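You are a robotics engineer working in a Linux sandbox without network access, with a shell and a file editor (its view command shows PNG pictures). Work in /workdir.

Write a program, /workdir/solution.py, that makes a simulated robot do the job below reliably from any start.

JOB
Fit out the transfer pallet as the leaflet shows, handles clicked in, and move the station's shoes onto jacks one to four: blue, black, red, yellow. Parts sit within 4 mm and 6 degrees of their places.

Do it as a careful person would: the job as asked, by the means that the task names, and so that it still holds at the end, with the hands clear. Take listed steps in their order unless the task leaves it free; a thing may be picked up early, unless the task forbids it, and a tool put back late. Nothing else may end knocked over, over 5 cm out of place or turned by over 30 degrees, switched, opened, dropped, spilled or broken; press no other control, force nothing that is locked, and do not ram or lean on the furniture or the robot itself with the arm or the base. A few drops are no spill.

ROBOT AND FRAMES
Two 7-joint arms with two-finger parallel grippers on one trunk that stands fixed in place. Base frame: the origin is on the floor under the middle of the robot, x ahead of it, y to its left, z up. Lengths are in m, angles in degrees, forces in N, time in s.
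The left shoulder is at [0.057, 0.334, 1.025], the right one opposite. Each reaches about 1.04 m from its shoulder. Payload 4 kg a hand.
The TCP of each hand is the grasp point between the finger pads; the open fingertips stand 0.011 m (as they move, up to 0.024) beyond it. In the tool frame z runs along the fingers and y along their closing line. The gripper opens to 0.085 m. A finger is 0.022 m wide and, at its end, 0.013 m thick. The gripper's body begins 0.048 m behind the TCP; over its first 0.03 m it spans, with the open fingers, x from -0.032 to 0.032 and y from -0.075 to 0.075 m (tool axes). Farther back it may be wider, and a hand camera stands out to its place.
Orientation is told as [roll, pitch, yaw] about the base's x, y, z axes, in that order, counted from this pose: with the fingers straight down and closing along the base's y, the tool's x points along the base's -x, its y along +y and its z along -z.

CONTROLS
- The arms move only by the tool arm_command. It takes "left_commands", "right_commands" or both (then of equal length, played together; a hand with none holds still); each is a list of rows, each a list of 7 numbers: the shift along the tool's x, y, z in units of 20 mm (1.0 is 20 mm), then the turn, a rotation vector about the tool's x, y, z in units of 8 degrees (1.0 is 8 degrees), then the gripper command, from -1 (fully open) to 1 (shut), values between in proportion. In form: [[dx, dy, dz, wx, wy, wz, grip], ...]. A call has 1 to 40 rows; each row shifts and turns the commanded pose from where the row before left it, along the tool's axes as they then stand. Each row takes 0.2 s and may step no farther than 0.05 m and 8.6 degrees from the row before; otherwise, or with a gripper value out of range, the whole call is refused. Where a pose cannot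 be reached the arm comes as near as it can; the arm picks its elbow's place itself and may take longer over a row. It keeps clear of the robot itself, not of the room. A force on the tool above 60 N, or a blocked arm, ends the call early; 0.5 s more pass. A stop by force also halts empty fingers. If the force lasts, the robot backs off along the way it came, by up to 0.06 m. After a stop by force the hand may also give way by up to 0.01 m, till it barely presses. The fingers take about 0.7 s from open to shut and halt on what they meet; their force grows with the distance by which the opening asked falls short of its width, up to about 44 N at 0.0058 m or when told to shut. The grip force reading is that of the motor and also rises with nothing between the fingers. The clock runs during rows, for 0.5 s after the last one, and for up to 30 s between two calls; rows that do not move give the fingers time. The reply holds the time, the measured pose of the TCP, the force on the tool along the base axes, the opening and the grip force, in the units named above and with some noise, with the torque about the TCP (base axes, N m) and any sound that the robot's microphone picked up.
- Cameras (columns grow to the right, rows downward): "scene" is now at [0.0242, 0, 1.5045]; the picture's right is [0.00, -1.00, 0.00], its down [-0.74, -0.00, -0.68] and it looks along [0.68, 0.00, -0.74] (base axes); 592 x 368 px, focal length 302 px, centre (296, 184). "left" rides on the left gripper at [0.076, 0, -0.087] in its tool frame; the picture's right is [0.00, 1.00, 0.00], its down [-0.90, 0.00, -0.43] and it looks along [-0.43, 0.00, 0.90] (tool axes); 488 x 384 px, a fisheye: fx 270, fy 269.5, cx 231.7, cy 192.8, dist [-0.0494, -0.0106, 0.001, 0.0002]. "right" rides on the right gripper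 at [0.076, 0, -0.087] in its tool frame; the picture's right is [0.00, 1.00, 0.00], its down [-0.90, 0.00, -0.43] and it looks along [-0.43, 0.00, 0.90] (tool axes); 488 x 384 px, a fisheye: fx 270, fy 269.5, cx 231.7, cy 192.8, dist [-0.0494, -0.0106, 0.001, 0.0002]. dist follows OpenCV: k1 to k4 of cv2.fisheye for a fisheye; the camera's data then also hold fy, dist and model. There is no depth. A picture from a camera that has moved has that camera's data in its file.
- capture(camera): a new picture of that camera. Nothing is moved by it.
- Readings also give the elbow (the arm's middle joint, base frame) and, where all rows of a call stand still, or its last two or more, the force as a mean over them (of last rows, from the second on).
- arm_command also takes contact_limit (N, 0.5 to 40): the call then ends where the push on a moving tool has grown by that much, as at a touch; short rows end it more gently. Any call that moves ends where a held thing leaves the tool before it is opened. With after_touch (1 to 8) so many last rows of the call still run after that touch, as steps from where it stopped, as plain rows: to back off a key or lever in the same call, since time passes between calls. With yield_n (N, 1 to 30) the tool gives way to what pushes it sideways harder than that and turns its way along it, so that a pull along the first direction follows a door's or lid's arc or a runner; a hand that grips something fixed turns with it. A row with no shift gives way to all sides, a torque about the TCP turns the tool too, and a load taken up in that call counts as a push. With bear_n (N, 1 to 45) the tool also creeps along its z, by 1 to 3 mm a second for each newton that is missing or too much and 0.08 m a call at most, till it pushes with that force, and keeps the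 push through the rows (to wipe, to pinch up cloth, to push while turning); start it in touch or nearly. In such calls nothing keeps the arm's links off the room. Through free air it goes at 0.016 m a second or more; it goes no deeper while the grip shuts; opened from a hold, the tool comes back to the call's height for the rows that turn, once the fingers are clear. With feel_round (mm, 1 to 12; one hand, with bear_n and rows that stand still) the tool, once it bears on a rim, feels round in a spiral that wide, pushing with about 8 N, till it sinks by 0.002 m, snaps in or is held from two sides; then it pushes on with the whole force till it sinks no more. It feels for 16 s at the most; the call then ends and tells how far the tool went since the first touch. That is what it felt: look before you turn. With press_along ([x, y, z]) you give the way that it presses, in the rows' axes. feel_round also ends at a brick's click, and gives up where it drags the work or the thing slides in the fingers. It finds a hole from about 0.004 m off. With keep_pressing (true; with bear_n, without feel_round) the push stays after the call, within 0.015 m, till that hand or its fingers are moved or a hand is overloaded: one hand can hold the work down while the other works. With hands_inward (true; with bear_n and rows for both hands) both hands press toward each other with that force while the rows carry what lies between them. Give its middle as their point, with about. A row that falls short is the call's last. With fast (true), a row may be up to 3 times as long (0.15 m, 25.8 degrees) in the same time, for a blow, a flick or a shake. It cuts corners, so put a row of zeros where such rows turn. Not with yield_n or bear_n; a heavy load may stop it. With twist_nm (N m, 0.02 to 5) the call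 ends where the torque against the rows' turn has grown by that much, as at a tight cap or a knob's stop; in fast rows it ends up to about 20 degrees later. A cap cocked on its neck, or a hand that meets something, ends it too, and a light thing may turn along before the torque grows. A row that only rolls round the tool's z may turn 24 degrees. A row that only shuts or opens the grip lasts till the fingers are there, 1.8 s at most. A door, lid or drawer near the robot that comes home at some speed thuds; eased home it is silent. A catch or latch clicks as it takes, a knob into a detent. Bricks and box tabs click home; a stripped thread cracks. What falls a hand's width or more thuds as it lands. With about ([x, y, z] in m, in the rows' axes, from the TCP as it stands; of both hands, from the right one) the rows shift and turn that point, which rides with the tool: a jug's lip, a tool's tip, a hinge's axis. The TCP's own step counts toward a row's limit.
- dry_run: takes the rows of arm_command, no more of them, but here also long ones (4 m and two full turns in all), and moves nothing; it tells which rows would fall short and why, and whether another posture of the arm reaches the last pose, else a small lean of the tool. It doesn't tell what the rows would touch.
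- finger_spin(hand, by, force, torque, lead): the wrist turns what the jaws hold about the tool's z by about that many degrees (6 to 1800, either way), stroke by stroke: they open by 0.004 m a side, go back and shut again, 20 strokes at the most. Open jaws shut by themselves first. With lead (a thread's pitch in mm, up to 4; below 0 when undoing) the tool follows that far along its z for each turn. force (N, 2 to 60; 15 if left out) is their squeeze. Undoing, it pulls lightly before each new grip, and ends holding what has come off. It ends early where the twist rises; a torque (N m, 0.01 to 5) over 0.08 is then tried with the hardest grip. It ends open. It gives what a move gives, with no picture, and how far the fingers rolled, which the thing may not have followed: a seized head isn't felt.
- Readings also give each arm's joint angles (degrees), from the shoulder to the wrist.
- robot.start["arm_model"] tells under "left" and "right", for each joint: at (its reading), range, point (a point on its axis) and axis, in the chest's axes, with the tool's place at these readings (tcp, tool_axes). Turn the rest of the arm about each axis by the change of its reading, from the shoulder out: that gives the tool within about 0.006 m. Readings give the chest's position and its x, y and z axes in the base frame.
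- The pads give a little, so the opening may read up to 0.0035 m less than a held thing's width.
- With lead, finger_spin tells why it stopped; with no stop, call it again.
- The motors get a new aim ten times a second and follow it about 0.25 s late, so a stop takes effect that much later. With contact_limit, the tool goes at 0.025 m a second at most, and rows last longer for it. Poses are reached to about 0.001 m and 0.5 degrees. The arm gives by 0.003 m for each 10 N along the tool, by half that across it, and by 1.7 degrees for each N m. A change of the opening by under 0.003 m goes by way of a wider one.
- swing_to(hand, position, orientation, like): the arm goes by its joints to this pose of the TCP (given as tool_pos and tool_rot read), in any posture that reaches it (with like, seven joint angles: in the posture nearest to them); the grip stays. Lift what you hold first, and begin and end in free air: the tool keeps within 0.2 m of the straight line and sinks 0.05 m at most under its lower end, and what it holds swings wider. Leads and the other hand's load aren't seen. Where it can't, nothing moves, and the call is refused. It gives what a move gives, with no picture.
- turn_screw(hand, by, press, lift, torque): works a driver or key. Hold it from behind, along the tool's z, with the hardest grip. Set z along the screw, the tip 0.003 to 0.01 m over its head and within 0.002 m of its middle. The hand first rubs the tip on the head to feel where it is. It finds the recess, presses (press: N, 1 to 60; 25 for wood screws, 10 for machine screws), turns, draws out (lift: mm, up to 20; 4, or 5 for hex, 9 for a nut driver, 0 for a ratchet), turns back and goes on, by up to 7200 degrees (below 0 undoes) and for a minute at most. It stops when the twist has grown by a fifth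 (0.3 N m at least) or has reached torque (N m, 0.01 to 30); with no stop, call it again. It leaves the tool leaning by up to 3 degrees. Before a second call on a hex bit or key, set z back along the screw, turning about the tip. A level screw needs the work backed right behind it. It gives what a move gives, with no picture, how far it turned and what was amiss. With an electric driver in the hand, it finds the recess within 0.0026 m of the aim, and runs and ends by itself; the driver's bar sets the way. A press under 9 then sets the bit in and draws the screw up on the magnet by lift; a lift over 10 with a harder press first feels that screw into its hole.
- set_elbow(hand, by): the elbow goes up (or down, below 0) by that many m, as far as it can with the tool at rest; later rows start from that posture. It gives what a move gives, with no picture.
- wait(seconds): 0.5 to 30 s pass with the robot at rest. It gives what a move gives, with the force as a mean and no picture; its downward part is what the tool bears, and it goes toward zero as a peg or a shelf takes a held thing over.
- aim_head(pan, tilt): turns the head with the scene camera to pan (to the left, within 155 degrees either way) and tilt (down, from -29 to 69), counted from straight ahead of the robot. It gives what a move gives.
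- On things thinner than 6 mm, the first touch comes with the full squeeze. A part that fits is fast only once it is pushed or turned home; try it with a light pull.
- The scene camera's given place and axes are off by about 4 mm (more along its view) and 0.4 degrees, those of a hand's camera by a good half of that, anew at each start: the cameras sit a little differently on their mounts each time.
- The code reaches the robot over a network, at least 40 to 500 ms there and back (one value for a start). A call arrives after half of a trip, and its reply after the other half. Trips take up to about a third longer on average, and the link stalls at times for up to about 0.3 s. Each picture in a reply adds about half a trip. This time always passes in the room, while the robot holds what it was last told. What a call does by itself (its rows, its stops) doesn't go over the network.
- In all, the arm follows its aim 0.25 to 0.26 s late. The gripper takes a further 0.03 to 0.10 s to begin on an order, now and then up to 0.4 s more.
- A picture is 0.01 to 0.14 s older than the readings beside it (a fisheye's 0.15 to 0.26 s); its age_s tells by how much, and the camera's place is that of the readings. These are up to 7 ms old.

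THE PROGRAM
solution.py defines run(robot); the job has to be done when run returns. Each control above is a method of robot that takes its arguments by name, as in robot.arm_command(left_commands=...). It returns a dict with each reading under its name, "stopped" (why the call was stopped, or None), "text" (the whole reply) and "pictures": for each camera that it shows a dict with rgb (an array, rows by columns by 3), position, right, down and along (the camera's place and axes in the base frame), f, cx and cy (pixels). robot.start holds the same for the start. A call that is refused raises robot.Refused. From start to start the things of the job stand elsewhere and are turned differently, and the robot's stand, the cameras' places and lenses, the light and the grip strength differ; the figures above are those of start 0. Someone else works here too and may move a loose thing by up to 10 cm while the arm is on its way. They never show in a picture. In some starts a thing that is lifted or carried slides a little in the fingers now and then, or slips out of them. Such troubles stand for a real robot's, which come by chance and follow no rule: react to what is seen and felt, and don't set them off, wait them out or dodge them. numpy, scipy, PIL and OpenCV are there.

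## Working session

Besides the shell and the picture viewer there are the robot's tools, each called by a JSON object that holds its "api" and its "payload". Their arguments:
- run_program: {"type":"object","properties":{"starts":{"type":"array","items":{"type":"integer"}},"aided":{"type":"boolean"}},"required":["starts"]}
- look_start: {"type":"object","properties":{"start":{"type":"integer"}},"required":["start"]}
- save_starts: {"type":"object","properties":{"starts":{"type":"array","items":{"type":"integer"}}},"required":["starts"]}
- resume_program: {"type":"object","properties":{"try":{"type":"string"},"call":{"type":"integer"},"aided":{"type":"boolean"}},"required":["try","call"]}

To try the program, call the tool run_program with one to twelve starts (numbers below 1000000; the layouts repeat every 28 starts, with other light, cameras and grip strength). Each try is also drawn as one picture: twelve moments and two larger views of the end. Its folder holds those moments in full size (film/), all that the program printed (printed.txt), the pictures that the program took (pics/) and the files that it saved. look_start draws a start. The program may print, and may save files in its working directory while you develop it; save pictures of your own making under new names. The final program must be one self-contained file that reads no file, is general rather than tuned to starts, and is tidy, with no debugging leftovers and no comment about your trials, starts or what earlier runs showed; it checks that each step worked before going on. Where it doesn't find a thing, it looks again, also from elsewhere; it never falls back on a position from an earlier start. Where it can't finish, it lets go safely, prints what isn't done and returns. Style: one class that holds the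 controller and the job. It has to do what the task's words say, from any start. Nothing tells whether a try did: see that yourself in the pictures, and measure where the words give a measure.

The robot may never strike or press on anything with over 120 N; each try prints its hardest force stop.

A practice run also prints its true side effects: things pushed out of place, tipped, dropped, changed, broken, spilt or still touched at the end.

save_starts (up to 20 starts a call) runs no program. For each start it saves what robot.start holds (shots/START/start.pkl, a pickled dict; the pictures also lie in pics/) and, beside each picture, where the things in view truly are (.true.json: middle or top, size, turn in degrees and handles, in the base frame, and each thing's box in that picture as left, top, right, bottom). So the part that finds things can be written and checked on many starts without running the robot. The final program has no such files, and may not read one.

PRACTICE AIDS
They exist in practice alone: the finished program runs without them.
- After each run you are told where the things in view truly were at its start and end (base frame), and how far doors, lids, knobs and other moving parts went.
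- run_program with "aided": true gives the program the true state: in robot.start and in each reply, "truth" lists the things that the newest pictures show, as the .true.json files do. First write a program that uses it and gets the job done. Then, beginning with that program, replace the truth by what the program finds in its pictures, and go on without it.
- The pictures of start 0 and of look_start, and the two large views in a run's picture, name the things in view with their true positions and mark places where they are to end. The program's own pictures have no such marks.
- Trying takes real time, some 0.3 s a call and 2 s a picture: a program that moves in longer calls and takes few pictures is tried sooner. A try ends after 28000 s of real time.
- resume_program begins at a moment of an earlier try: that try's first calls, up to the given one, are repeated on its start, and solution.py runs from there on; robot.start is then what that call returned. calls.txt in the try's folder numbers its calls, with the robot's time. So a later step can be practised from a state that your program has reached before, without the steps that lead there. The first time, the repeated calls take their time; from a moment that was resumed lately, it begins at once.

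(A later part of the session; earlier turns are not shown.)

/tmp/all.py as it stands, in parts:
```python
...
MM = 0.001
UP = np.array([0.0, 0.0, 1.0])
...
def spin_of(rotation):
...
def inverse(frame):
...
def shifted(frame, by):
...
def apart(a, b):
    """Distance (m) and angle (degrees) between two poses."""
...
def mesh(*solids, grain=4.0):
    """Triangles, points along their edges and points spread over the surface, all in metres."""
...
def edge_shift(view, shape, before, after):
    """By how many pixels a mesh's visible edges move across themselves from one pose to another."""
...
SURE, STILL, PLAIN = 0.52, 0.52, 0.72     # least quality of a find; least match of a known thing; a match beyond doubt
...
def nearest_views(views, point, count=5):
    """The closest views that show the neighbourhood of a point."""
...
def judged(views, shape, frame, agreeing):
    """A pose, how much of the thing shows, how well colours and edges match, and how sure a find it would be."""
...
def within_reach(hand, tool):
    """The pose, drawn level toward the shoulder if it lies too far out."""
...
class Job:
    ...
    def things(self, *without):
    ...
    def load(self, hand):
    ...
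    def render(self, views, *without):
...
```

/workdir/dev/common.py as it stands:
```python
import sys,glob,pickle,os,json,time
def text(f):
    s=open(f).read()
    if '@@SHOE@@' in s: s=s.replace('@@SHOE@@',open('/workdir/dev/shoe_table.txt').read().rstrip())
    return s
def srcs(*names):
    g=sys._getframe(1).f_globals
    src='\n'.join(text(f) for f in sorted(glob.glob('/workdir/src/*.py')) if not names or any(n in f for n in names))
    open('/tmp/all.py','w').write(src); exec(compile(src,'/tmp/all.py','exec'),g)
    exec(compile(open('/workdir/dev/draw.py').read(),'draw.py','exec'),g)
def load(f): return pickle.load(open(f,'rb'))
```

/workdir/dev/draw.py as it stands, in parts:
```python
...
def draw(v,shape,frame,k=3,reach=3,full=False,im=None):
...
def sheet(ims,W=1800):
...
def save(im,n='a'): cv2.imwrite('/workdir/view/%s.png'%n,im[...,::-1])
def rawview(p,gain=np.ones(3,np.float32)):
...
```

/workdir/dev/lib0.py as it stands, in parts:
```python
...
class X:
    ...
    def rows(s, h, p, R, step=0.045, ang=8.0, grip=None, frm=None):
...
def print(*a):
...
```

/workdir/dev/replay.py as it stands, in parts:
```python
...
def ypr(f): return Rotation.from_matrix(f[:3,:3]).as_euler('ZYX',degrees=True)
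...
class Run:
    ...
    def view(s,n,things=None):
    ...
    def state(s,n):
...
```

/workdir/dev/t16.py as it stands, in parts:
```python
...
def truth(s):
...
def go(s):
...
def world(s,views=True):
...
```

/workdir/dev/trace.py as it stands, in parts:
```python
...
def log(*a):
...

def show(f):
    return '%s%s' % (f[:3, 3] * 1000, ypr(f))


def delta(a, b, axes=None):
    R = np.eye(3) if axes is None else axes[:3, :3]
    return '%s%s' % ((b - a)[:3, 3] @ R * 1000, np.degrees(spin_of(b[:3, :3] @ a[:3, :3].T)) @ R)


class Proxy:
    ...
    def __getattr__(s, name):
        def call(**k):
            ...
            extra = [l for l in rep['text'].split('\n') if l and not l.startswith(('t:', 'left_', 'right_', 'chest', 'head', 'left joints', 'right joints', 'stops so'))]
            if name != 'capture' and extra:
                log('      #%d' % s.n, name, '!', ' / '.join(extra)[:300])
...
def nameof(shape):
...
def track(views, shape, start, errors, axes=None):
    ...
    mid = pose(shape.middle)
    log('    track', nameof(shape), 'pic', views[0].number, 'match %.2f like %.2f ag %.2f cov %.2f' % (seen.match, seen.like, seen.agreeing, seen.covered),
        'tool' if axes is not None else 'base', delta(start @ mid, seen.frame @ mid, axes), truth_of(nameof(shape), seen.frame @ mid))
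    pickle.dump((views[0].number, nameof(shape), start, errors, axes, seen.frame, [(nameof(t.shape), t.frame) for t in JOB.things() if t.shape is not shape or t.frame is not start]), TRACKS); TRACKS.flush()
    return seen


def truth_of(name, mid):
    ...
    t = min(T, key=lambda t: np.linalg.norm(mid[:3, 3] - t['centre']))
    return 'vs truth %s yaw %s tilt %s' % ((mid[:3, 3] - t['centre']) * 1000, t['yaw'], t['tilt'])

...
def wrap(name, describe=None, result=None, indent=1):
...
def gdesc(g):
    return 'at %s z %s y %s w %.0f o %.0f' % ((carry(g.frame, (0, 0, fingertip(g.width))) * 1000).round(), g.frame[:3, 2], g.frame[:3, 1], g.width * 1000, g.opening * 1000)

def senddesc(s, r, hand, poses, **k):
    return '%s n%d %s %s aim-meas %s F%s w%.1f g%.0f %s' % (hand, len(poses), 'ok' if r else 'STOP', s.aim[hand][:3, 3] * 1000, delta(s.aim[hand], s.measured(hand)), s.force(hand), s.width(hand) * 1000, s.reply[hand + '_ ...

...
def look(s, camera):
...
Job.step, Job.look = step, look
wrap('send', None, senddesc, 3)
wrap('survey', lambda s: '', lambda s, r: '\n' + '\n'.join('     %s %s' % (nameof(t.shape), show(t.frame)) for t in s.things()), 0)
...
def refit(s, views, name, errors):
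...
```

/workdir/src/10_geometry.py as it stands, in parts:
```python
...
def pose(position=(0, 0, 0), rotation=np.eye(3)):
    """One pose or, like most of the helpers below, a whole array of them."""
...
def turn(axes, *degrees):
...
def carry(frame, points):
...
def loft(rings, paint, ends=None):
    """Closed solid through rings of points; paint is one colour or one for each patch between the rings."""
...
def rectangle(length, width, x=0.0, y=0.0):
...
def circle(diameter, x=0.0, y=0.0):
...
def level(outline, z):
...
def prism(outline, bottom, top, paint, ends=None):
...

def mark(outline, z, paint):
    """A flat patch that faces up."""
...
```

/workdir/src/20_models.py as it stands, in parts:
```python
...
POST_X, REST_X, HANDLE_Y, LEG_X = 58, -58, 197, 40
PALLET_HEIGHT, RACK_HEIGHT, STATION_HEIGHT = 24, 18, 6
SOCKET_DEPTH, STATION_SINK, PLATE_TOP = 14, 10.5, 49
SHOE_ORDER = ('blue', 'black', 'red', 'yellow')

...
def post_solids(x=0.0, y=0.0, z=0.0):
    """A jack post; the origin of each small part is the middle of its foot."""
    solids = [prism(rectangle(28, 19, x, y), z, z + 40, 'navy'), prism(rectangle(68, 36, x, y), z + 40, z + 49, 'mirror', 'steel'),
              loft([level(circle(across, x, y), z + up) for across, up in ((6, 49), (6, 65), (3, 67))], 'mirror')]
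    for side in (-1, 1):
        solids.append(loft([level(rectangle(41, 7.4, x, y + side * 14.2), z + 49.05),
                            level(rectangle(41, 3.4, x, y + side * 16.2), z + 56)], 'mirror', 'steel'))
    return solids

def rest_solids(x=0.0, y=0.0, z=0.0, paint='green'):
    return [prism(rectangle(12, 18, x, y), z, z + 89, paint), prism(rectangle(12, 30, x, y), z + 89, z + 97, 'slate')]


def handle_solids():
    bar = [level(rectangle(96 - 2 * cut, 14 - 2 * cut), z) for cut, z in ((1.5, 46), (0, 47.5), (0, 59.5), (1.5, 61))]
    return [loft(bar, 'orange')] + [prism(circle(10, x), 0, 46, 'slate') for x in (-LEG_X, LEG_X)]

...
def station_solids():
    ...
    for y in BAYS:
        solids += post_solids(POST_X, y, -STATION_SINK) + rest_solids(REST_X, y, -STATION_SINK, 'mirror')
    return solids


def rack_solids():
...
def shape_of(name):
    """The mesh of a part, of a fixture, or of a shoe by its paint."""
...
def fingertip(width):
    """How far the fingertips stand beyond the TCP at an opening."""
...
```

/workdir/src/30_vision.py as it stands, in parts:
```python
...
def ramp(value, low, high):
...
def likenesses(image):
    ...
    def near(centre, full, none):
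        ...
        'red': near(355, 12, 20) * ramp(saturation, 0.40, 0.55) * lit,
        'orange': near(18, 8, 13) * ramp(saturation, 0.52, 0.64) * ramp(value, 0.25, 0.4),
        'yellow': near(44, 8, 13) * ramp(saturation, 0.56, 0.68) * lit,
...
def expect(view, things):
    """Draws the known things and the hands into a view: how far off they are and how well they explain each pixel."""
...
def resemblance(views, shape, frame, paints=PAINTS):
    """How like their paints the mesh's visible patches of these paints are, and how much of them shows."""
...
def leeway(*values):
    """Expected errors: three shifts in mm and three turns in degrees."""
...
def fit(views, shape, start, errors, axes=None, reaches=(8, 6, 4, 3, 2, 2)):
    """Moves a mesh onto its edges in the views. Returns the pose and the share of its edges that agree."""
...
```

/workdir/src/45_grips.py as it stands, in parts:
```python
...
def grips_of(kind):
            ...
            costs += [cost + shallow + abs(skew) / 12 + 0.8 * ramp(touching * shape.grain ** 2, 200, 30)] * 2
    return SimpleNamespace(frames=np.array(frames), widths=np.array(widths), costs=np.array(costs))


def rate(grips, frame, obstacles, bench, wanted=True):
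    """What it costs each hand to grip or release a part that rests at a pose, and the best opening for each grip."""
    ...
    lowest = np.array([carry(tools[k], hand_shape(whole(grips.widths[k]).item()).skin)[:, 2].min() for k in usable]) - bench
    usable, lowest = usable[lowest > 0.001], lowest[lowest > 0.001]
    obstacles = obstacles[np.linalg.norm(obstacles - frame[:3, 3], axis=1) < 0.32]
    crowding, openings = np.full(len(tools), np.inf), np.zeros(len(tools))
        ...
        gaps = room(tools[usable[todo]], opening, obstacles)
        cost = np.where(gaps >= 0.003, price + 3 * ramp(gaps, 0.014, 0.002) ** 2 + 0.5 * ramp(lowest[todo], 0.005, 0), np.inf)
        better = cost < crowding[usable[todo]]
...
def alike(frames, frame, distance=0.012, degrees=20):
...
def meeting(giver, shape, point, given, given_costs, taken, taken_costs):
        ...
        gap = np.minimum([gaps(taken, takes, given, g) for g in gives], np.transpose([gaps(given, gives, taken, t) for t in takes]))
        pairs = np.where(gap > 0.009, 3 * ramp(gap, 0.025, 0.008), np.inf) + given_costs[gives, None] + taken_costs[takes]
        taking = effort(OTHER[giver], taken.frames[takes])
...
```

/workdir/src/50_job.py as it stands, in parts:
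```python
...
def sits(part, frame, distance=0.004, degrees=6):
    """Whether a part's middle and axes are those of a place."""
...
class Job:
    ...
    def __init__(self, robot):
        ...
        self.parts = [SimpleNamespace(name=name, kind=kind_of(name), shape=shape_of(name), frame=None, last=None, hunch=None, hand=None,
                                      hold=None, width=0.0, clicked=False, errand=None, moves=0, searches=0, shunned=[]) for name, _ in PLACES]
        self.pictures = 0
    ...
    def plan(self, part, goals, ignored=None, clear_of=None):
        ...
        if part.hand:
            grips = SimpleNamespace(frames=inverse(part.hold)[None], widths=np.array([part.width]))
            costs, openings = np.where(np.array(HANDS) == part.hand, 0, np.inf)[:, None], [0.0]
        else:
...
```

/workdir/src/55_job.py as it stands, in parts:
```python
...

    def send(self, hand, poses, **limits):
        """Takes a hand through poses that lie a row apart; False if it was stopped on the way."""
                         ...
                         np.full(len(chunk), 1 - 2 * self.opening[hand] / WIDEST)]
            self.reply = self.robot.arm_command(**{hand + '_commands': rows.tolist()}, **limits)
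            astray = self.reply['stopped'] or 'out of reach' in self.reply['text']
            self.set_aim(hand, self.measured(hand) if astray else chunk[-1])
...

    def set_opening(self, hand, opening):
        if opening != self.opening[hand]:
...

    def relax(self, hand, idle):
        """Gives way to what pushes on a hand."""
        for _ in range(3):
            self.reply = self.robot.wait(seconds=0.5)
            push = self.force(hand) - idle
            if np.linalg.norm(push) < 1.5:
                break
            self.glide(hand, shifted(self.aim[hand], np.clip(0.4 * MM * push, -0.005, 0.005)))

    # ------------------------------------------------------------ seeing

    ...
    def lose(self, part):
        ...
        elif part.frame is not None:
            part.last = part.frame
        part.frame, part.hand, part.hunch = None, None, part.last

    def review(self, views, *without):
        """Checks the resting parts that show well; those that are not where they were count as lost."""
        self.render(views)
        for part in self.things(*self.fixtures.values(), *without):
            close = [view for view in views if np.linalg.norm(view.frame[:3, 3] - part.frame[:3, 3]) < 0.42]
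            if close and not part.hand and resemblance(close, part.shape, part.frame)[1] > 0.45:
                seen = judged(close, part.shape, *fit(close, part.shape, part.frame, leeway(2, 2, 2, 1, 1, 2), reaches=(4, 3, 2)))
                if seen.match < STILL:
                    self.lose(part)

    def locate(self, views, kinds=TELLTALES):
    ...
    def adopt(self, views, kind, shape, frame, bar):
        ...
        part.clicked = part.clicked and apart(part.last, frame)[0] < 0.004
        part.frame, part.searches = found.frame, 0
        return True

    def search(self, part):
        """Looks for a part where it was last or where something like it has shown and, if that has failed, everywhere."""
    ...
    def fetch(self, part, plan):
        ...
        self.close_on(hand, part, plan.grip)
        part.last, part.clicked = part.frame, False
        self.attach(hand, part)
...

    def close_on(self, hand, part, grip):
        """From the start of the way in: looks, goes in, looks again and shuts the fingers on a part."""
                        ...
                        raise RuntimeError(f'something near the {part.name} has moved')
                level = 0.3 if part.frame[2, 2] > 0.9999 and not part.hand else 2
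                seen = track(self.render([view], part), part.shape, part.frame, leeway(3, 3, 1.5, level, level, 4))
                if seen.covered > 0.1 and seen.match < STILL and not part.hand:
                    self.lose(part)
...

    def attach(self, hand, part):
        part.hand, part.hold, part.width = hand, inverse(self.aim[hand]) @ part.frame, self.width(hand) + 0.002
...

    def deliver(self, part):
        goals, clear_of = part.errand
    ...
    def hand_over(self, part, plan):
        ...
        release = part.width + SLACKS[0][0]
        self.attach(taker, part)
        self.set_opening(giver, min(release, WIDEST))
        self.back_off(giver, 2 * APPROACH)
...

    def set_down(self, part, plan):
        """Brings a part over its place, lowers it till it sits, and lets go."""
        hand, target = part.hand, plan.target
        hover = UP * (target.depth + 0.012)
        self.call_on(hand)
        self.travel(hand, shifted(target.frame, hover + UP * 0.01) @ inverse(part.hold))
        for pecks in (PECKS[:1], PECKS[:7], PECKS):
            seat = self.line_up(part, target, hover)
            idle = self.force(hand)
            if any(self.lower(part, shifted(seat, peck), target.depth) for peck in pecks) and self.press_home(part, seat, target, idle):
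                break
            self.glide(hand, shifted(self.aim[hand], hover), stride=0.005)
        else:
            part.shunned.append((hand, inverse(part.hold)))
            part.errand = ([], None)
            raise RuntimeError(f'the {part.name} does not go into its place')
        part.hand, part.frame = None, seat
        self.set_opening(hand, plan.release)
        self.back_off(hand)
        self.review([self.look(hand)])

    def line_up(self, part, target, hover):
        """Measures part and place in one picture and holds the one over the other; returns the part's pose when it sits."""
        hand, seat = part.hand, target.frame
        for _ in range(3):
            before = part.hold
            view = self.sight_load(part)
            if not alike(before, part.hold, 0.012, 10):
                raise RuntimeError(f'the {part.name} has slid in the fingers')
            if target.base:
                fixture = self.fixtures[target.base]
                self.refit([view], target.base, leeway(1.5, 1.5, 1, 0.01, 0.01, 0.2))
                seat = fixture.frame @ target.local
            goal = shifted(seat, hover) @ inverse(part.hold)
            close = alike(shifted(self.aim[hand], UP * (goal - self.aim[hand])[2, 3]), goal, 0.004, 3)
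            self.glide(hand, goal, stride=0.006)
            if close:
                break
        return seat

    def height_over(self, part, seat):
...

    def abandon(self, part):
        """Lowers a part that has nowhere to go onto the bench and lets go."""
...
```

View /workdir/view/a.png

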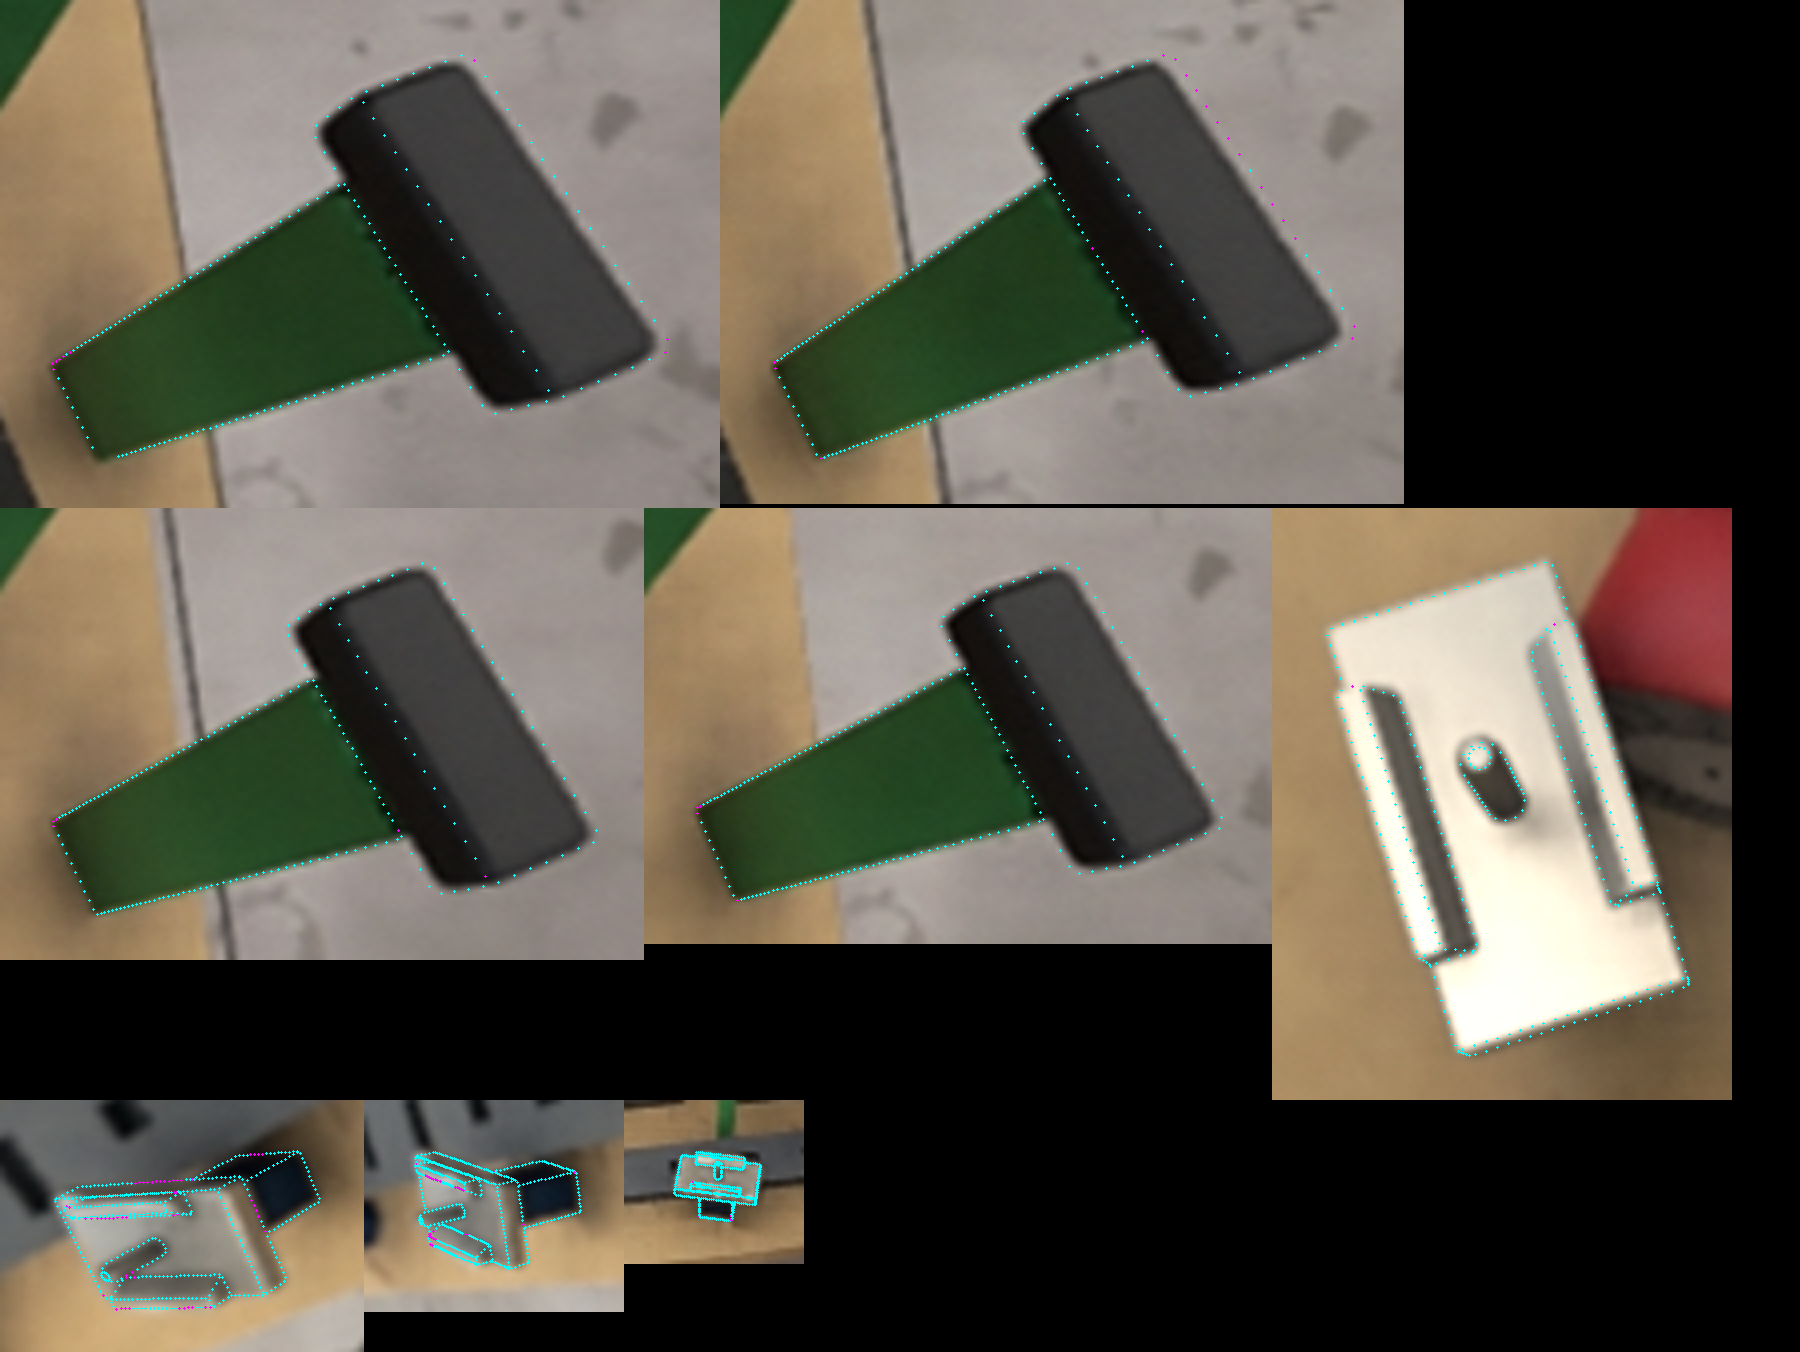

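```bash
cd /workdir && python3 - <<'EOF'
s=open('src/10_geometry.py').read()
s=s.replace('''def mark(outline''','''def pillow(length, width, bottom, top, radius, paint):
    """A box with rounded edges."""
    core = np.repeat(rectangle(length - 2 * radius, width - 2 * radius), 3, axis=0)
    outward = turn('z', np.add.outer((180, 270, 0, 90), (0, 45, 90)).ravel())[:, :2, 0] * np.tile((1, 1.04, 1), 4)[:, None]
    profile = [(0.0, 0.0), (0.735, 0.265), (1.0, 1.0)]
    return loft([level(core + out * radius * outward, bottom + up * radius) for out, up in profile]
                + [level(core + out * radius * outward, top - up * radius) for out, up in profile[::-1]], paint)


def mark(outline''')
open('src/10_geometry.py','w').write(s)
s=open('src/20_models.py').read()
s=s.replace('''def rest_solids(x=0.0, y=0.0, z=0.0, paint='green'):
    return [prism(rectangle(12, 18, x, y), z, z + 89, paint), prism(rectangle(12, 30, x, y), z + 89, z + 97, 'slate')]
''','''def rest_solids():
    return [prism(rectangle(12, 18), 0, 89, 'green'), pillow(12, 30, 89, 97, RR, 'slate')]
''')
s=s.replace('''    bar = [level(rectangle(96 - 2 * cut, 14 - 2 * cut), z) for cut, z in ((1.5, 46), (0, 47.5), (0, 59.5), (1.5, 61))]
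    return [loft(bar, 'orange')] + [prism''','''    return [pillow(96, 14, HB, 61, HR, 'orange')] + [prism''')
s=s.replace("[prism(circle(10, x), 0, 46, 'slate') for x","[prism(circle(10, x), 0, HB, 'slate') for x")
s=s.replace('''        solids += post_solids(POST_X, y, -STATION_SINK) + rest_solids(REST_X, y, -STATION_SINK, 'mirror')
''','''        solids += post_solids(POST_X, y, -STATION_SINK)
        solids += [prism(rectangle(12, 18, REST_X, y), 0, 89 - STATION_SINK, 'mirror'),
                   prism(rectangle(11, 29, REST_X, y), 89 - STATION_SINK, 96.5 - STATION_SINK, 'slate')]
''')
s=s.replace("SHOE_ORDER = (","RR, HB, HR = 2, 46, 3.5\nSHOE_ORDER = (")
open('src/20_models.py','w').write(s)
s=open('src/30_vision.py').read()
s=s.replace("'orange': near(18, 8, 13) * ramp(saturation, 0.52, 0.64) * ramp(value, 0.25, 0.4),","'orange': near(17, 8, 13) * ramp(saturation - 0.2 * ramp(hue, 19, 27), 0.32, 0.45) * ramp(value, 0.12, 0.25),")
open('src/30_vision.py','w').write(s)
EOF
cat > dev/t22.py <<'EOF'
from replay import *
r=Run('011'); D=[]
for n in r.looks:
    if n<25: continue
    v=r.view(n)
    for t in v.things:
        if t.name in('rest','handle','post'):
            c=resemblance([v],t.shape,t.frame)[1]; mid=carry(t.frame,t.shape.middle); d=np.linalg.norm(v.frame[:3,3]-mid)
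            T=[q for q in v.truth if t.name in q['name'] and np.linalg.norm(mid-q['centre'])<0.01]
            if c>0.15 and d<0.25 and T and T[0]['tilt']<2:
                w=SimpleNamespace(**vars(v)); D.append((n,t.name,expect(w,[q for q in v.things if q is not t]),t.frame,T[0]))
for RR,HB,HR in ((1,46,2.5),(2,46,3.5),(3,46,4.5),(2,47,3.5),(2,48,3.5)):
    shape_of.cache_clear(); out={}
    for n,name,v,f,T in D:
        sh=shape_of(name); f=pose(T['centre'],turn('z',ypr(f)[0]))@pose(-sh.middle)
        for _ in range(2): g,a=fit([v],sh,f,leeway(3,3,3,0.1,0.1,3),reaches=(5,3,2,2)); f=g
        out.setdefault(name+v.camera,[]).append(np.r_[(carry(g,sh.middle)-T['centre'])*1000,a*10])
    print(RR,HB,HR,*['\n   %s n%d mean %s sd %s'%(k,len(x),np.mean(x,0).round(1),np.std(x,0).round(1)) for k,x in sorted(out.items())])
print(r.state(54)['mounts'])
EOF
cd dev; python3 t22.py
```

```text
1 46 2.5 
   handleleft n9 mean [ 0.2  0.5 -0.3  9.4] sd [0.3 0.5 0.4 0.1] 
   handleright n11 mean [-0.   0.3 -0.1  9.2] sd [0.4 0.8 1.2 0.3] 
   postright n5 mean [-1.   0.8 -6.1  7.6] sd [1.2 0.5 1.3 0.4] 
   restleft n38 mean [-1.  -1.1 -1.4  8.1] sd [0.3 0.8 0.5 0.7] 
   restright n16 mean [-0.7 -0.3 -1.5  6.8] sd [1.1 1.  0.8 0.9]
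2 46 3.5 
   handleleft n9 mean [ 0.2  0.5 -0.3  9.4] sd [0.3 0.5 0.4 0.1] 
   handleright n11 mean [-0.   0.3 -0.1  9.2] sd [0.4 0.8 1.2 0.3] 
   postright n5 mean [-1.   0.8 -6.1  7.6] sd [1.2 0.5 1.3 0.4] 
   restleft n38 mean [-1.  -1.1 -1.4  8.1] sd [0.3 0.8 0.5 0.7] 
   restright n16 mean [-0.7 -0.3 -1.5  6.8] sd [1.1 1.  0.8 0.9]
3 46 4.5 
   handleleft n9 mean [ 0.2  0.5 -0.3  9.4] sd [0.3 0.5 0.4 0.1] 
   handleright n11 mean [-0.   0.3 -0.1  9.2] sd [0.4 0.8 1.2 0.3] 
   postright n5 mean [-1.   0.8 -6.1  7.6] sd [1.2 0.5 1.3 0.4] 
   restleft n38 mean [-1.  -1.1 -1.4  8.1] sd [0.3 0.8 0.5 0.7] 
   restright n16 mean [-0.7 -0.3 -1.5  6.8] sd [1.1 1.  0.8 0.9]
2 47 3.5 
   handleleft n9 mean [ 0.2  0.5 -0.3  9.4] sd [0.3 0.5 0.4 0.1] 
   handleright n11 mean [-0.   0.3 -0.1  9.2] sd [0.4 0.8 1.2 0.3] 
   postright n5 mean [-1.   0.8 -6.1  7.6] sd [1.2 0.5 1.3 0.4] 
   restleft n38 mean [-1.  -1.1 -1.4  8.1] sd [0.3 0.8 0.5 0.7] 
   restright n16 mean [-0.7 -0.3 -1.5  6.8] sd [1.1 1.  0.8 0.9]
2 48 3.5 
   handleleft n9 mean [ 0.2  0.5 -0.3  9.4] sd [0.3 0.5 0.4 0.1] 
   handleright n11 mean [-0.   0.3 -0.1  9.2] sd [0.4 0.8 1.2 0.3] 
   postright n5 mean [-1.   0.8 -6.1  7.6] sd [1.2 0.5 1.3 0.4] 
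   restleft n38 mean [-1.  -1.1 -1.4  8.1] sd [0.3 0.8 0.5 0.7] 
   restright n16 mean [-0.7 -0.3 -1.5  6.8] sd [1.1 1.  0.8 0.9]
{'left': array([[ 1.  ,  0.  ,  0.  , -0.  ],
       [-0.  ,  1.  ,  0.01, -0.  ],
       [-0.  , -0.01,  1.  , -0.  ],
       [ 0.  ,  0.  ,  0.  ,  1.  ]]), 'right': array([[ 1., -0.,  0.,  0.],
       [ 0.,  1., -0.,  0.],
       [-0.,  0.,  1.,  0.],
       [ 0.,  0.,  0.,  1.]]), 'scene': array([[ 1.  ,  0.  ,  0.  , -0.  ],
       [-0.  ,  1.  ,  0.  , -0.  ],
       [-0.  , -0.  ,  1.  , -0.01],
       [ 0.  ,  0.  ,  0.  ,  1.  ]])}
```

```bash
cd /workdir && cat > dev/t23.py <<'EOF'
import sys; sys.path.insert(0,'dev')
import t16
from t16 import *
D=[]
for s in (1,2,3,8,11,14):
    V=[rawview(load('runs/010_start%d/v%02d.pkl'%(s,k))) for k in range(13)]; j=world(s,False); j.render(V)
    # mounts with the pallet fixed at its true height
    P=j.fixtures['pallet'].frame; dz=0.764-P[2,3]
    for v in V: v.frame=shifted(v.raw@j.mounts[v.camera],UP*dz)
    for t in j.things(): t.frame=shifted(t.frame,UP*dz)
    for p in j.parts:
        if p.name in('post','rest') and p.frame is not None:
            T=min((t for t in truth(s) if p.name in t['name']),key=lambda t:np.linalg.norm(p.frame[:2,3]-t['centre'][:2]))
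            f=p.frame.copy(); f[2,3]=T['foot_top_z'][0]
            c=[SimpleNamespace(**vars(v)) for v in nearest_views(V,carry(f,p.shape.middle)) if v.camera!='scene']; j.render(c,p)
            for v in c: v.explained=None; v.ground=None
            D.append((p.name,c,f))
def post(pb=40,pt=49,ct=56,L=68,W=36,cl=41,c0=7.4,c1=3.4,sl=28,sw=19,pin=6,pintop=67):
    solids = [prism(rectangle(sl, sw), 0, pb, 'navy'), prism(rectangle(L, W), pb, pt, 'mirror', 'steel'),
              loft([level(circle(across), up) for across, up in ((pin, pt), (pin, pintop-2), (pin/2, pintop))], 'mirror')]
    for side in (-1, 1):
        solids.append(loft([level(rectangle(cl, c0, 0, side * (W/2-0.1-c0/2)), pt+.05), level(rectangle(cl, c1, 0, side * (W/2-0.1-c1/2)), ct)], 'mirror', 'steel'))
    return mesh(*solids,grain=3)
def score(name,sh): return np.mean([fit(c,sh,f,leeway(2,2,0.02,0.01,0.01,2),reaches=(3,2,2))[1] for n,c,f in D if n==name])
par=dict(pb=40,pt=49,ct=56,L=68,W=36,cl=41,c0=7.4,c1=3.4,sl=28,sw=19,pin=6,pintop=67); best=score('post',post(**par)); print(best,flush=True)
for it in range(2):
  for k in ('pt','ct','pb','cl','c0','c1','sl','sw','pin','pintop'):
    for d in (-1,1):
        imp=False
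        while True:
            q=dict(par); q[k]+=d; sc=score('post',post(**q))
            if sc>best: best,par,imp=sc,q,True
            else: break
        if imp: break
  print(best,par,flush=True)
for hb,rr,w,t in ((89,2,18,12),(89,2.5,18,12),(89,1.5,18,12),(88,2,18,12),(87,2,18,12),(90,2,18,12),(89,2,17.5,11.5),(89,2,18,11)):
    print(hb,rr,w,t,score('rest',mesh(prism(rectangle(t,w),0,hb,'green'),pillow(12,30,hb,97,rr,'slate'),grain=3)),flush=True)
EOF
OMP_NUM_THREADS=1 timeout 570 python3 dev/t23.py
```

```text
0.391227211602102
0.42192982545921387 {'pb': 42, 'pt': 48, 'ct': 55, 'L': 68, 'W': 36, 'cl': 41, 'c0': 8.4, 'c1': 4.4, 'sl': 26, 'sw': 17, 'pin': 6, 'pintop': 68}
0.43036525391785035 {'pb': 42, 'pt': 49, 'ct': 55, 'L': 68, 'W': 36, 'cl': 41, 'c0': 8.4, 'c1': 4.4, 'sl': 28, 'sw': 16, 'pin': 6, 'pintop': 67}
89 2 18 12 0.6441171055049202
89 2.5 18 12 0.6463494189688468
89 1.5 18 12 0.6390381510825915
88 2 18 12 0.6342136191196497
87 2 18 12 0.614963574313184
90 2 18 12 0.6337205581072873
89 2 17.5 11.5 0.6739836628323945
89 2 18 11 0.6762765447344199
```

```bash
cd /workdir && python3 - <<'EOF'
s=open('dev/t23.py').read()
s=s[:s.index("par=dict(")]+'''
for d in (0,-1,-2,-3,-4,-5):
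    print(d,score('post',post(pb=40+d,pt=49+d,ct=56+d,pintop=67)),score('post',post(pb=40+d,pt=49+d,ct=56+d,pintop=67+d)),flush=True)
sh=shape_of('post'); ims=[]
for n,c,f in D:
    if n=='post':
        g=fit(c,sh,f,leeway(2,2,0.02,0.01,0.01,2),reaches=(3,2,2))[0]
        for v in c:
            d=v.frame[:3,3]-g[:3,3]
            if np.linalg.norm(d)<0.33 and d[2]/np.linalg.norm(d)<0.8: ims.append((np.linalg.norm(d),draw(v,sh,g,k=5)))
ims.sort(key=lambda a:a[0]); save(sheet([i for _,i in ims[:12]]))
'''
open('dev/t24.py','w').write(s)
EOF
OMP_NUM_THREADS=1 timeout 570 python3 dev/t24.py
```

```text
0 0.391227211602102 0.391227211602102
-1 0.3956035257311872 0.3935043225073343
-2 0.3855773209865791 0.38146421835821726
-3 0.3608060761637278 0.3564551189176724
-4 0.33460240218284154 0.3319941742007574
-5 0.3120095981871565 0.31086690402187284
```

View /workdir/view/a.png

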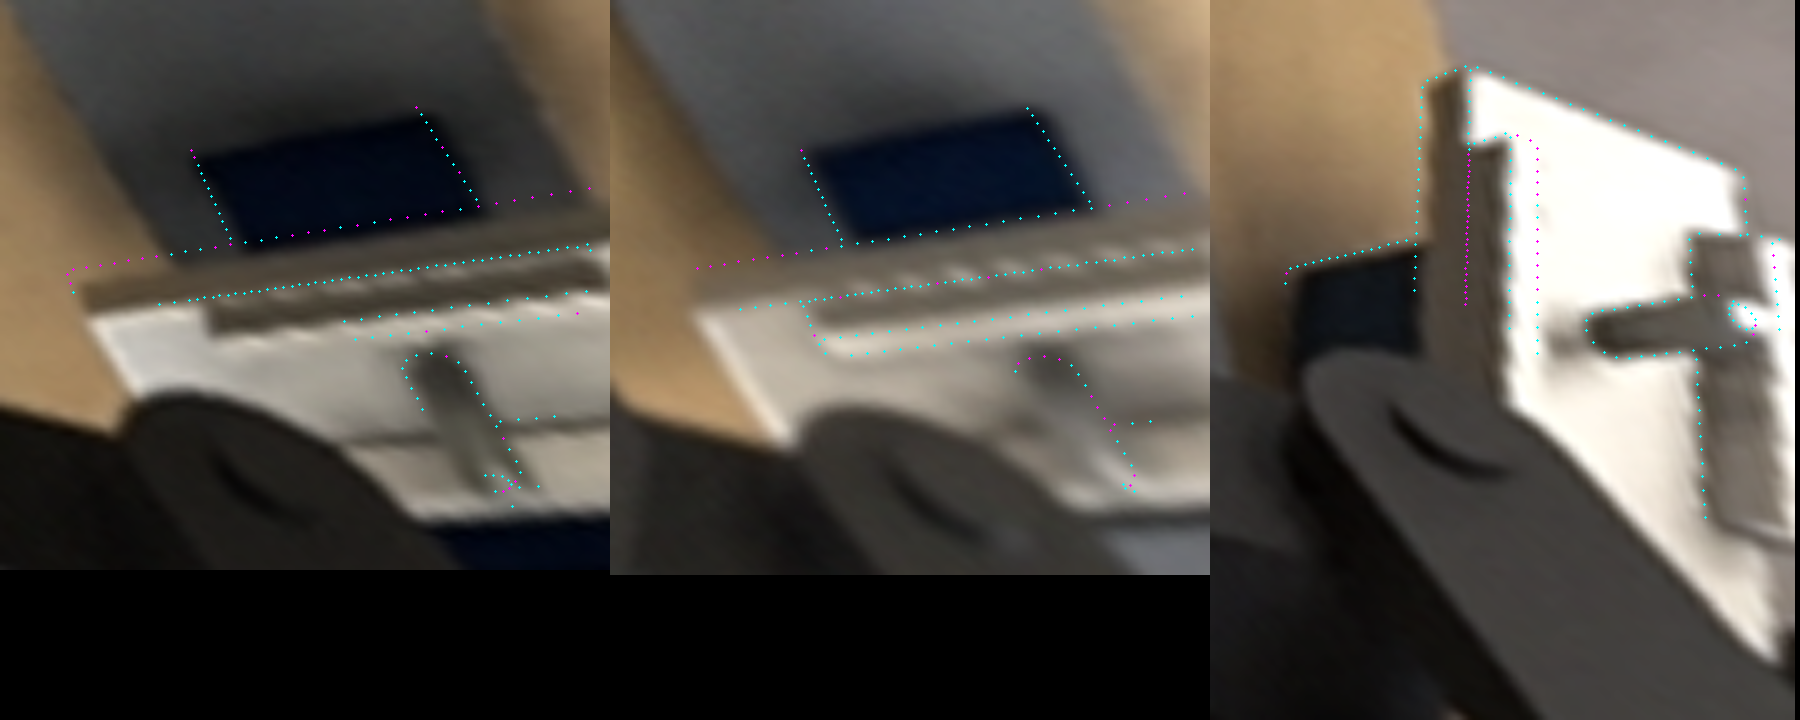

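```bash
cd /workdir && python3 - <<'EOF'
s=open('src/20_models.py').read()
s=s.replace("RR, HB, HR = 2, 46, 3.5\n","").replace("pillow(12, 30, 89, 97, RR,","pillow(12, 30, 89, 97, 2.3,").replace("pillow(96, 14, HB, 61, HR,","pillow(96, 14, 46, 61, 3.5,").replace("0, HB, 'slate'","0, 46, 'slate'")
s=s.replace("[prism(rectangle(12, 18), 0, 89, 'green')","[prism(rectangle(11.3, 17.5), 0, 89, 'green')").replace("prism(rectangle(12, 18, REST_X, y), 0,","prism(rectangle(11.3, 17.5, REST_X, y), 0,")
s=s.replace("prism(rectangle(28, 19, x, y), z, z + 40, 'navy'), prism(rectangle(68, 36, x, y), z + 40,","prism(rectangle(27, 17.5, x, y), z, z + 42, 'navy'), prism(rectangle(68, 36, x, y), z + 42,")
s=s.replace("level(rectangle(41, 7.4, x, y + side * 14.2), z + 49.05)","level(rectangle(41, 8, x, y + side * 13.9), z + 49.05)").replace("level(rectangle(41, 3.4, x, y + side * 16.2), z + 56)","level(rectangle(41, 4, x, y + side * 15.9), z + 55)")
open('src/20_models.py','w').write(s)

s=open('src/45_grips.py').read()
s=s.replace("def rate(grips, frame, obstacles, bench, wanted=True):","def rate(grips, frame, obstacles, bench, wanted=True):")
s=s.replace("    usable, lowest = usable[lowest > 0.001], lowest[lowest > 0.001]\n","    usable, lowest = usable[lowest > grips.margin - 0.003], lowest[lowest > grips.margin - 0.003]\n")
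s=s.replace("np.where(gaps >= 0.003, price","np.where(gaps >= grips.margin, price")
s=s.replace("widths=np.array(widths), costs=np.array(costs))","widths=np.array(widths), costs=np.array(costs), margin=0.004)")
s=s.replace("np.where(gap > 0.009, 3","np.where(gap > 0.005 + given.margin, 3")
open('src/45_grips.py','w').write(s)

s=open('src/50_job.py').read()
s=s.replace("""            grips = SimpleNamespace(frames=inverse(part.hold)[None], widths=np.array([part.width]))
""","""            actual = inverse(part.hold)
            grips = SimpleNamespace(frames=(part.grip if alike(actual, part.grip, 0.004, 4) else actual)[None], widths=np.array([part.width]), margin=0.001)
""")
s=s.replace("hold=None, width=0.0,","grip=None, hold=None, seeming=None, width=0.0,")
open('src/50_job.py','w').write(s)

s=open('src/55_job.py').read()
s=s.replace("""            self.reply = self.robot.arm_command(**{hand + '_commands': rows.tolist()}, **limits)
""","""            self.take(self.robot.arm_command(**{hand + '_commands': rows.tolist()}, **limits))
""")
s=s.replace("""    def send(self, hand""",'''    def take(self, reply):
        """Keeps a reply; a snap or a pop in it comes from the handle that is nearest to a hand."""
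        self.reply = reply
        snap, pop = reply['text'].rfind('snap'), reply['text'].rfind('pop')
        handles = [part for part in self.parts if part.kind == 'handle' and part.frame is not None]
        if snap != pop and handles:
            min(handles, key=lambda part: min(apart(part.frame, tool)[0] for tool in self.aim.values())).clicked = snap > pop

    def pause(self):
        self.take(self.robot.wait(seconds=0.5))

    def send(self, hand''')
s=s.replace("""    def set_opening(self""",'''    def settle(self, hand, goal):
        """Takes a hand to a nearby pose and makes up for what the joints' friction leaves over."""
        for _ in range(4):
            self.glide(hand, goal, stride=0.008)
            self.set_aim(hand, self.measured(hand))
            if np.linalg.norm((goal - self.aim[hand])[:2, 3]) < 0.0006:
                break

    def set_opening(self''')
a=s.index("    def relax(self"); b=s.index("    # ------------------------------------------------------------ seeing")
s=s[:a]+'''    def relax(self, hand, idle):
        """Gives way to what pushes a hand sideways."""
        for _ in range(2):
            self.pause()
            push = (self.force(hand) - idle) * (1, 1, 0)
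            if np.linalg.norm(push) < 2.5:
                break
            self.glide(hand, shifted(self.aim[hand], np.clip(0.25 * MM * push, -0.003, 0.003)))

'''+s[b:]
s=s.replace("""        self.reply = self.robot.wait(seconds=0.5)
        picture =""","""        self.pause()
        picture =""")
s=s.replace("""            if close and not part.hand and resemblance(close, part.shape, part.frame)[1] > 0.45:
                seen = judged(close, part.shape, *fit(close, part.shape, part.frame, leeway(2, 2, 2, 1, 1, 2), reaches=(4, 3, 2)))
                if seen.match < STILL:
                    self.lose(part)
""","""            if close and not part.hand and resemblance(close, part.shape, part.frame)[1] > 0.4:
                seen = judged(close, part.shape, *fit(self.render(close, part), part.shape, part.frame, leeway(2, 2, 2, 1, 1, 2), reaches=(4, 3, 2)))
                if seen.match < STILL:
                    self.lose(part)
                self.render(close)
""")
a=s.index("        part.last, part.clicked = part.frame, False"); b=s.index("    def close_on(")
s=s[:a]+'''        part.last = part.frame
        self.attach(hand, part, plan.grip)
        self.glide(hand, within_reach(hand, shifted(self.aim[hand], UP * 0.03)), stride=0.005)
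        part.clicked = False
        self.sight_load(part)

'''+s[b:]
s=s.replace("""                level = 0.3 if part.frame[2, 2] > 0.9999 and not part.hand else 2
                seen = track(self.render([view], part), part.shape, part.frame, leeway(3, 3, 1.5, level, level, 4))
""","""                seen = track(self.render([view], part), part.shape, part.frame, self.doubt(part))
""")
a=s.index("    def attach(self"); b=s.index("    def deliver(")
s=s[:a]+'''    def doubt(self, part):
        """How far a part may be from where it is thought to be: hardly up or tilted if it stands upright."""
        upright = part.frame[2, 2] > 0.9999 and not part.hand
        return leeway(2.5, 2.5, 0.4, 0.2, 0.2, 3) if upright else leeway(2.5, 2.5, 2, 2, 2, 3)

    def attach(self, hand, part, grip):
        """Measures a part in the shut fingers before it is moved, and notes how it seems to lie there so that a slide will show."""
        views = self.render([self.look(hand)], part)
        seen = track(views, part.shape, part.frame, self.doubt(part))
        part.frame = seen.frame if seen.match > STILL else part.frame
        part.hand, part.grip, part.hold, part.width = hand, grip.frame, inverse(self.aim[hand]) @ part.frame, self.width(hand) + 0.001
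        part.seeming = inverse(self.aim[hand]) @ self.in_fingers(views, part).frame

    def in_fingers(self, views, part):
        play = leeway(4, 1.5, 4, 3, 7, 3) if part.kind == 'shoe' else leeway(3, 0.5, 3, 0.5, 4, 0.7)
        return track(views, part.shape, self.aim[part.hand] @ part.hold, play, self.aim[part.hand])

    def sight_load(self, part):
        """Takes a picture of a held part and follows any slide in the fingers; returns the picture."""
        view, = self.render([self.look(part.hand)], part)
        tool, seen = self.aim[part.hand], self.in_fingers([view], part)
        if seen.match > STILL and edge_shift(view, part.shape, tool @ part.seeming, seen.frame) > 1.8:
            part.frame = seen.frame @ inverse(part.seeming) @ part.hold
            part.hold = inverse(tool) @ part.frame
            part.seeming = inverse(tool) @ self.in_fingers([view], part).frame
        return view

'''+s[b:]
s=s.replace("        self.attach(taker, part)\n","        self.attach(taker, part, plan.taking)\n")
a=s.index("    def set_down(self"); b=s.index("    def abandon(")
s=s[:a]+'''    def set_down(self, part, plan):
        """Brings a part over its place, lowers it till it sits, and lets go."""
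        hand, target = part.hand, plan.target
        hover = UP * (target.depth + 0.015)
        self.call_on(hand)
        self.travel(hand, shifted(target.frame, hover) @ inverse(part.hold))
        for pecks in (PECKS[:1], PECKS[:7], PECKS):
            seat = self.line_up(part, target, hover)
            idle = self.force(hand)
            if any(self.lower(part, shifted(seat, peck), target.depth) for peck in pecks) and self.press_home(part, seat, target, idle):
                break
            self.glide(hand, shifted(self.aim[hand], UP * (hover[2] - self.height_over(part, seat))), stride=0.005)
        else:
            part.shunned.append((hand, inverse(part.hold)))
            part.errand = ([], None)
            raise RuntimeError(f'the {part.name} does not go into its place')
        part.hand, part.frame = None, seat
        self.set_opening(hand, plan.release)
        self.back_off(hand)
        self.review([self.look(hand)])

    def line_up(self, part, target, hover):
        """Measures part and place in one picture taken from over the place; returns the part's pose when it sits."""
        hand, seat = part.hand, target.frame
        for _ in range(3):
            before = part.hold
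            view = self.sight_load(part)
            if not alike(before, part.hold, 0.012, 10):
                raise RuntimeError(f'the {part.name} has slid in the fingers')
            if target.base:
                self.refit([view], target.base, leeway(1.5, 1.5, 0.5, 0.01, 0.01, 0.2))
                seat = self.fixtures[target.base].frame @ target.local
            goal = shifted(seat, hover) @ inverse(part.hold)
            if alike(self.aim[hand], goal, 0.008, 3):
                break
            self.glide(hand, goal, stride=0.006)
        return seat

    def height_over(self, part, seat):
        return (self.measured(part.hand) @ part.hold)[2, 3] - seat[2, 3]

    def lower(self, part, seat, depth):
        """Lowers a part till it touches; True if it has got past the rim."""
        hand, tool = part.hand, seat @ inverse(part.hold)
        start = shifted(tool, UP * (depth + 0.004))
        if self.height_over(part, seat) < depth + 0.002:
            self.glide(hand, shifted(self.aim[hand], UP * (depth + 0.007 - self.height_over(part, seat))), stride=0.005)
        self.settle(hand, start)
        self.glide(hand, shifted(self.aim[hand], -UP * (depth + 0.014)), stride=0.0015, contact_limit=4 if depth else 2.5)
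        return self.height_over(part, seat) < max(depth - 0.005, 0.005)

    def press_home(self, part, seat, target, idle):
        """Presses a part that has entered its place down till it sits, a handle till it snaps in."""
        hand, snapping = part.hand, part.kind == 'handle' and target.base

        def home():
            return part.clicked if snapping else self.height_over(part, seat) < 0.002

        for limit in (9, 14, 22) if snapping else (7, 12) if target.depth else ():
            if not home():
                self.relax(hand, idle)
                self.glide(hand, shifted(self.aim[hand], -UP * (self.height_over(part, seat) + limit * MM)), stride=0.0015, contact_limit=limit)
        if not home():
            self.sight_load(part)
        return part.clicked if snapping else self.height_over(part, seat) < 0.005

'''+s[b:]
s=s.replace('''        part.frame, part.searches = found.frame, 0
''','''        part.frame, part.searches = self.grounded(found.frame), 0
''')
s=s.replace('''    def search(self''','''    def grounded(self, frame):
        """The pose, at the exact height of the bench, a socket or a jack if it stands upright about that high."""
        floors = np.array([0, RACK_HEIGHT - SOCKET_DEPTH, PALLET_HEIGHT - SOCKET_DEPTH, STATION_HEIGHT + PLATE_TOP - STATION_SINK,
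                           PALLET_HEIGHT + PLATE_TOP - SOCKET_DEPTH]) * MM
        on_rack = (np.abs(carry(inverse(self.fixtures['rack'].frame), frame[:3, 3])[:2]) < (0.025, 0.39)).all()
        drops = frame[2, 3] - self.bench - (floors[1:2] if on_rack else np.delete(floors, 1))
        drop = drops[np.abs(drops).argmin()]
        return shifted(frame, -UP * drop) if frame[2, 2] > 0.9999 and abs(drop) < 0.004 else frame

    def search(self''')
open('src/55_job.py','w').write(s)

s=open('dev/trace.py').read()
s=s.replace("wrap('send', None, senddesc, 3)","""VERBOSE = False
send0 = Job.send


def send(s, hand, poses, **k):
    r = send0(s, hand, poses, **k)
    if VERBOSE or not r:
        log('      #%d' % s.robot.n, senddesc(s, r, hand, poses, **k))
    return r


Job.send = send
wrap('settle', None, lambda s, r, hand, goal: delta(goal, s.aim[hand]), 2)
wrap('sight_load', None, lambda s, r, p: 'hold vs grip ' + delta(inverse(p.grip) @ pose(p.shape.middle), p.hold @ pose(p.shape.middle)) + ' ' + truth_of(p.name, p.frame @ pose(p.shape.middle)), 2)""")
s=s.replace("if name != 'capture' and extra:","extra = [l for l in extra if 'as much as was asked' not in l]\n            if name != 'capture' and extra:")
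s=s.replace("""delta(start @ mid, seen.frame @ mid, axes), truth_of(nameof(shape), seen.frame @ mid))""","""delta(start @ mid, seen.frame @ mid, axes), truth_of(nameof(shape), seen.frame @ mid) if axes is None else '')""")
s=s.replace("""    return '%s%s' % ((b - a)[:3, 3] @ R * 1000, np.degrees(spin_of(b[:3, :3] @ a[:3, :3].T)) @ R)""","""    return vec((b - a)[:3, 3] @ R * 1000) + vec(np.degrees(spin_of(b[:3, :3] @ a[:3, :3].T)) @ R)""")
s=s.replace("def show(f):\n    return '%s%s' % (f[:3, 3] * 1000, ypr(f))","def vec(v, d=1):\n    return '[' + ' '.join('%g' % (round(float(x), d) + 0) for x in v) + ']'\n\n\ndef show(f):\n    return vec(f[:3, 3] * 1000, 0) + vec(ypr(f), 0)")
s=s.replace("'vs truth %s yaw %s tilt %s' % ((mid[:3, 3] - t['centre']) * 1000, t['yaw'], t['tilt'])","'T%s y%g t%s' % (vec((mid[:3, 3] - t['centre']) * 1000), t['yaw'], t['tilt'])")
s=s.replace("'match %.2f like %.2f ag %.2f cov %.2f' % (seen.match, seen.like, seen.agreeing, seen.covered)","'m%.2f l%.2f c%.1f' % (seen.match, seen.like, seen.covered)")
s=s.replace("""'%s n%d %s %s aim-meas %s F%s w%.1f g%.0f %s' % (hand, len(poses), 'ok' if r else 'STOP', s.aim[hand][:3, 3] * 1000, delta(s.aim[hand], s.measured(hand)), s.force(hand), s.width(hand) * 1000, s.reply[hand + '_grasp_force'], k or '')""",
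"""'%s n%d %s %s F%s w%.1f %s' % (hand, len(poses), 'ok' if r else 'STOP', vec(s.aim[hand][:3, 3] * 1000, 0), vec(s.force(hand)), s.width(hand) * 1000, k.get('contact_limit', ''))""")
s=s.replace("((carry(g.frame, (0, 0, fingertip(g.width))) * 1000).round(), g.frame[:3, 2], g.frame[:3, 1],","(vec(carry(g.frame, (0, 0, fingertip(g.width))) * 1000, 0), vec(g.frame[:3, 2]), vec(g.frame[:3, 1]),")
open('dev/trace.py','w').write(s)
EOF
cat > dev/regr.py <<'EOF'
# re-ground the parts of a saved state (after model changes)
import sys,zlib; sys.path.insert(0,'dev')
from t16 import *
f=sys.argv[1]; st=pickle.loads(zlib.decompress(open(f,'rb').read())); j=Job(R); j.bench=st['bench']; j.fixtures={n:SimpleNamespace(**x) for n,x in st['fixtures'].items()}
for p in st['parts']: p['frame']=j.grounded(p['frame'])
open(f,'wb').write(zlib.compress(pickle.dumps(st)))
EOF
python3 dev/regr.py runs/011_start2/state0054.z; python3 dev/build.py trace resume=runs/011_start2/state0054.z; sed -n '52,56p' runs/011_start2/calls.txt
```

```text
52 101.6 s arm_command
53 102.7 s wait
54 102.8 s capture
55 139.1 s arm_command
56 141.9 s arm_command
```

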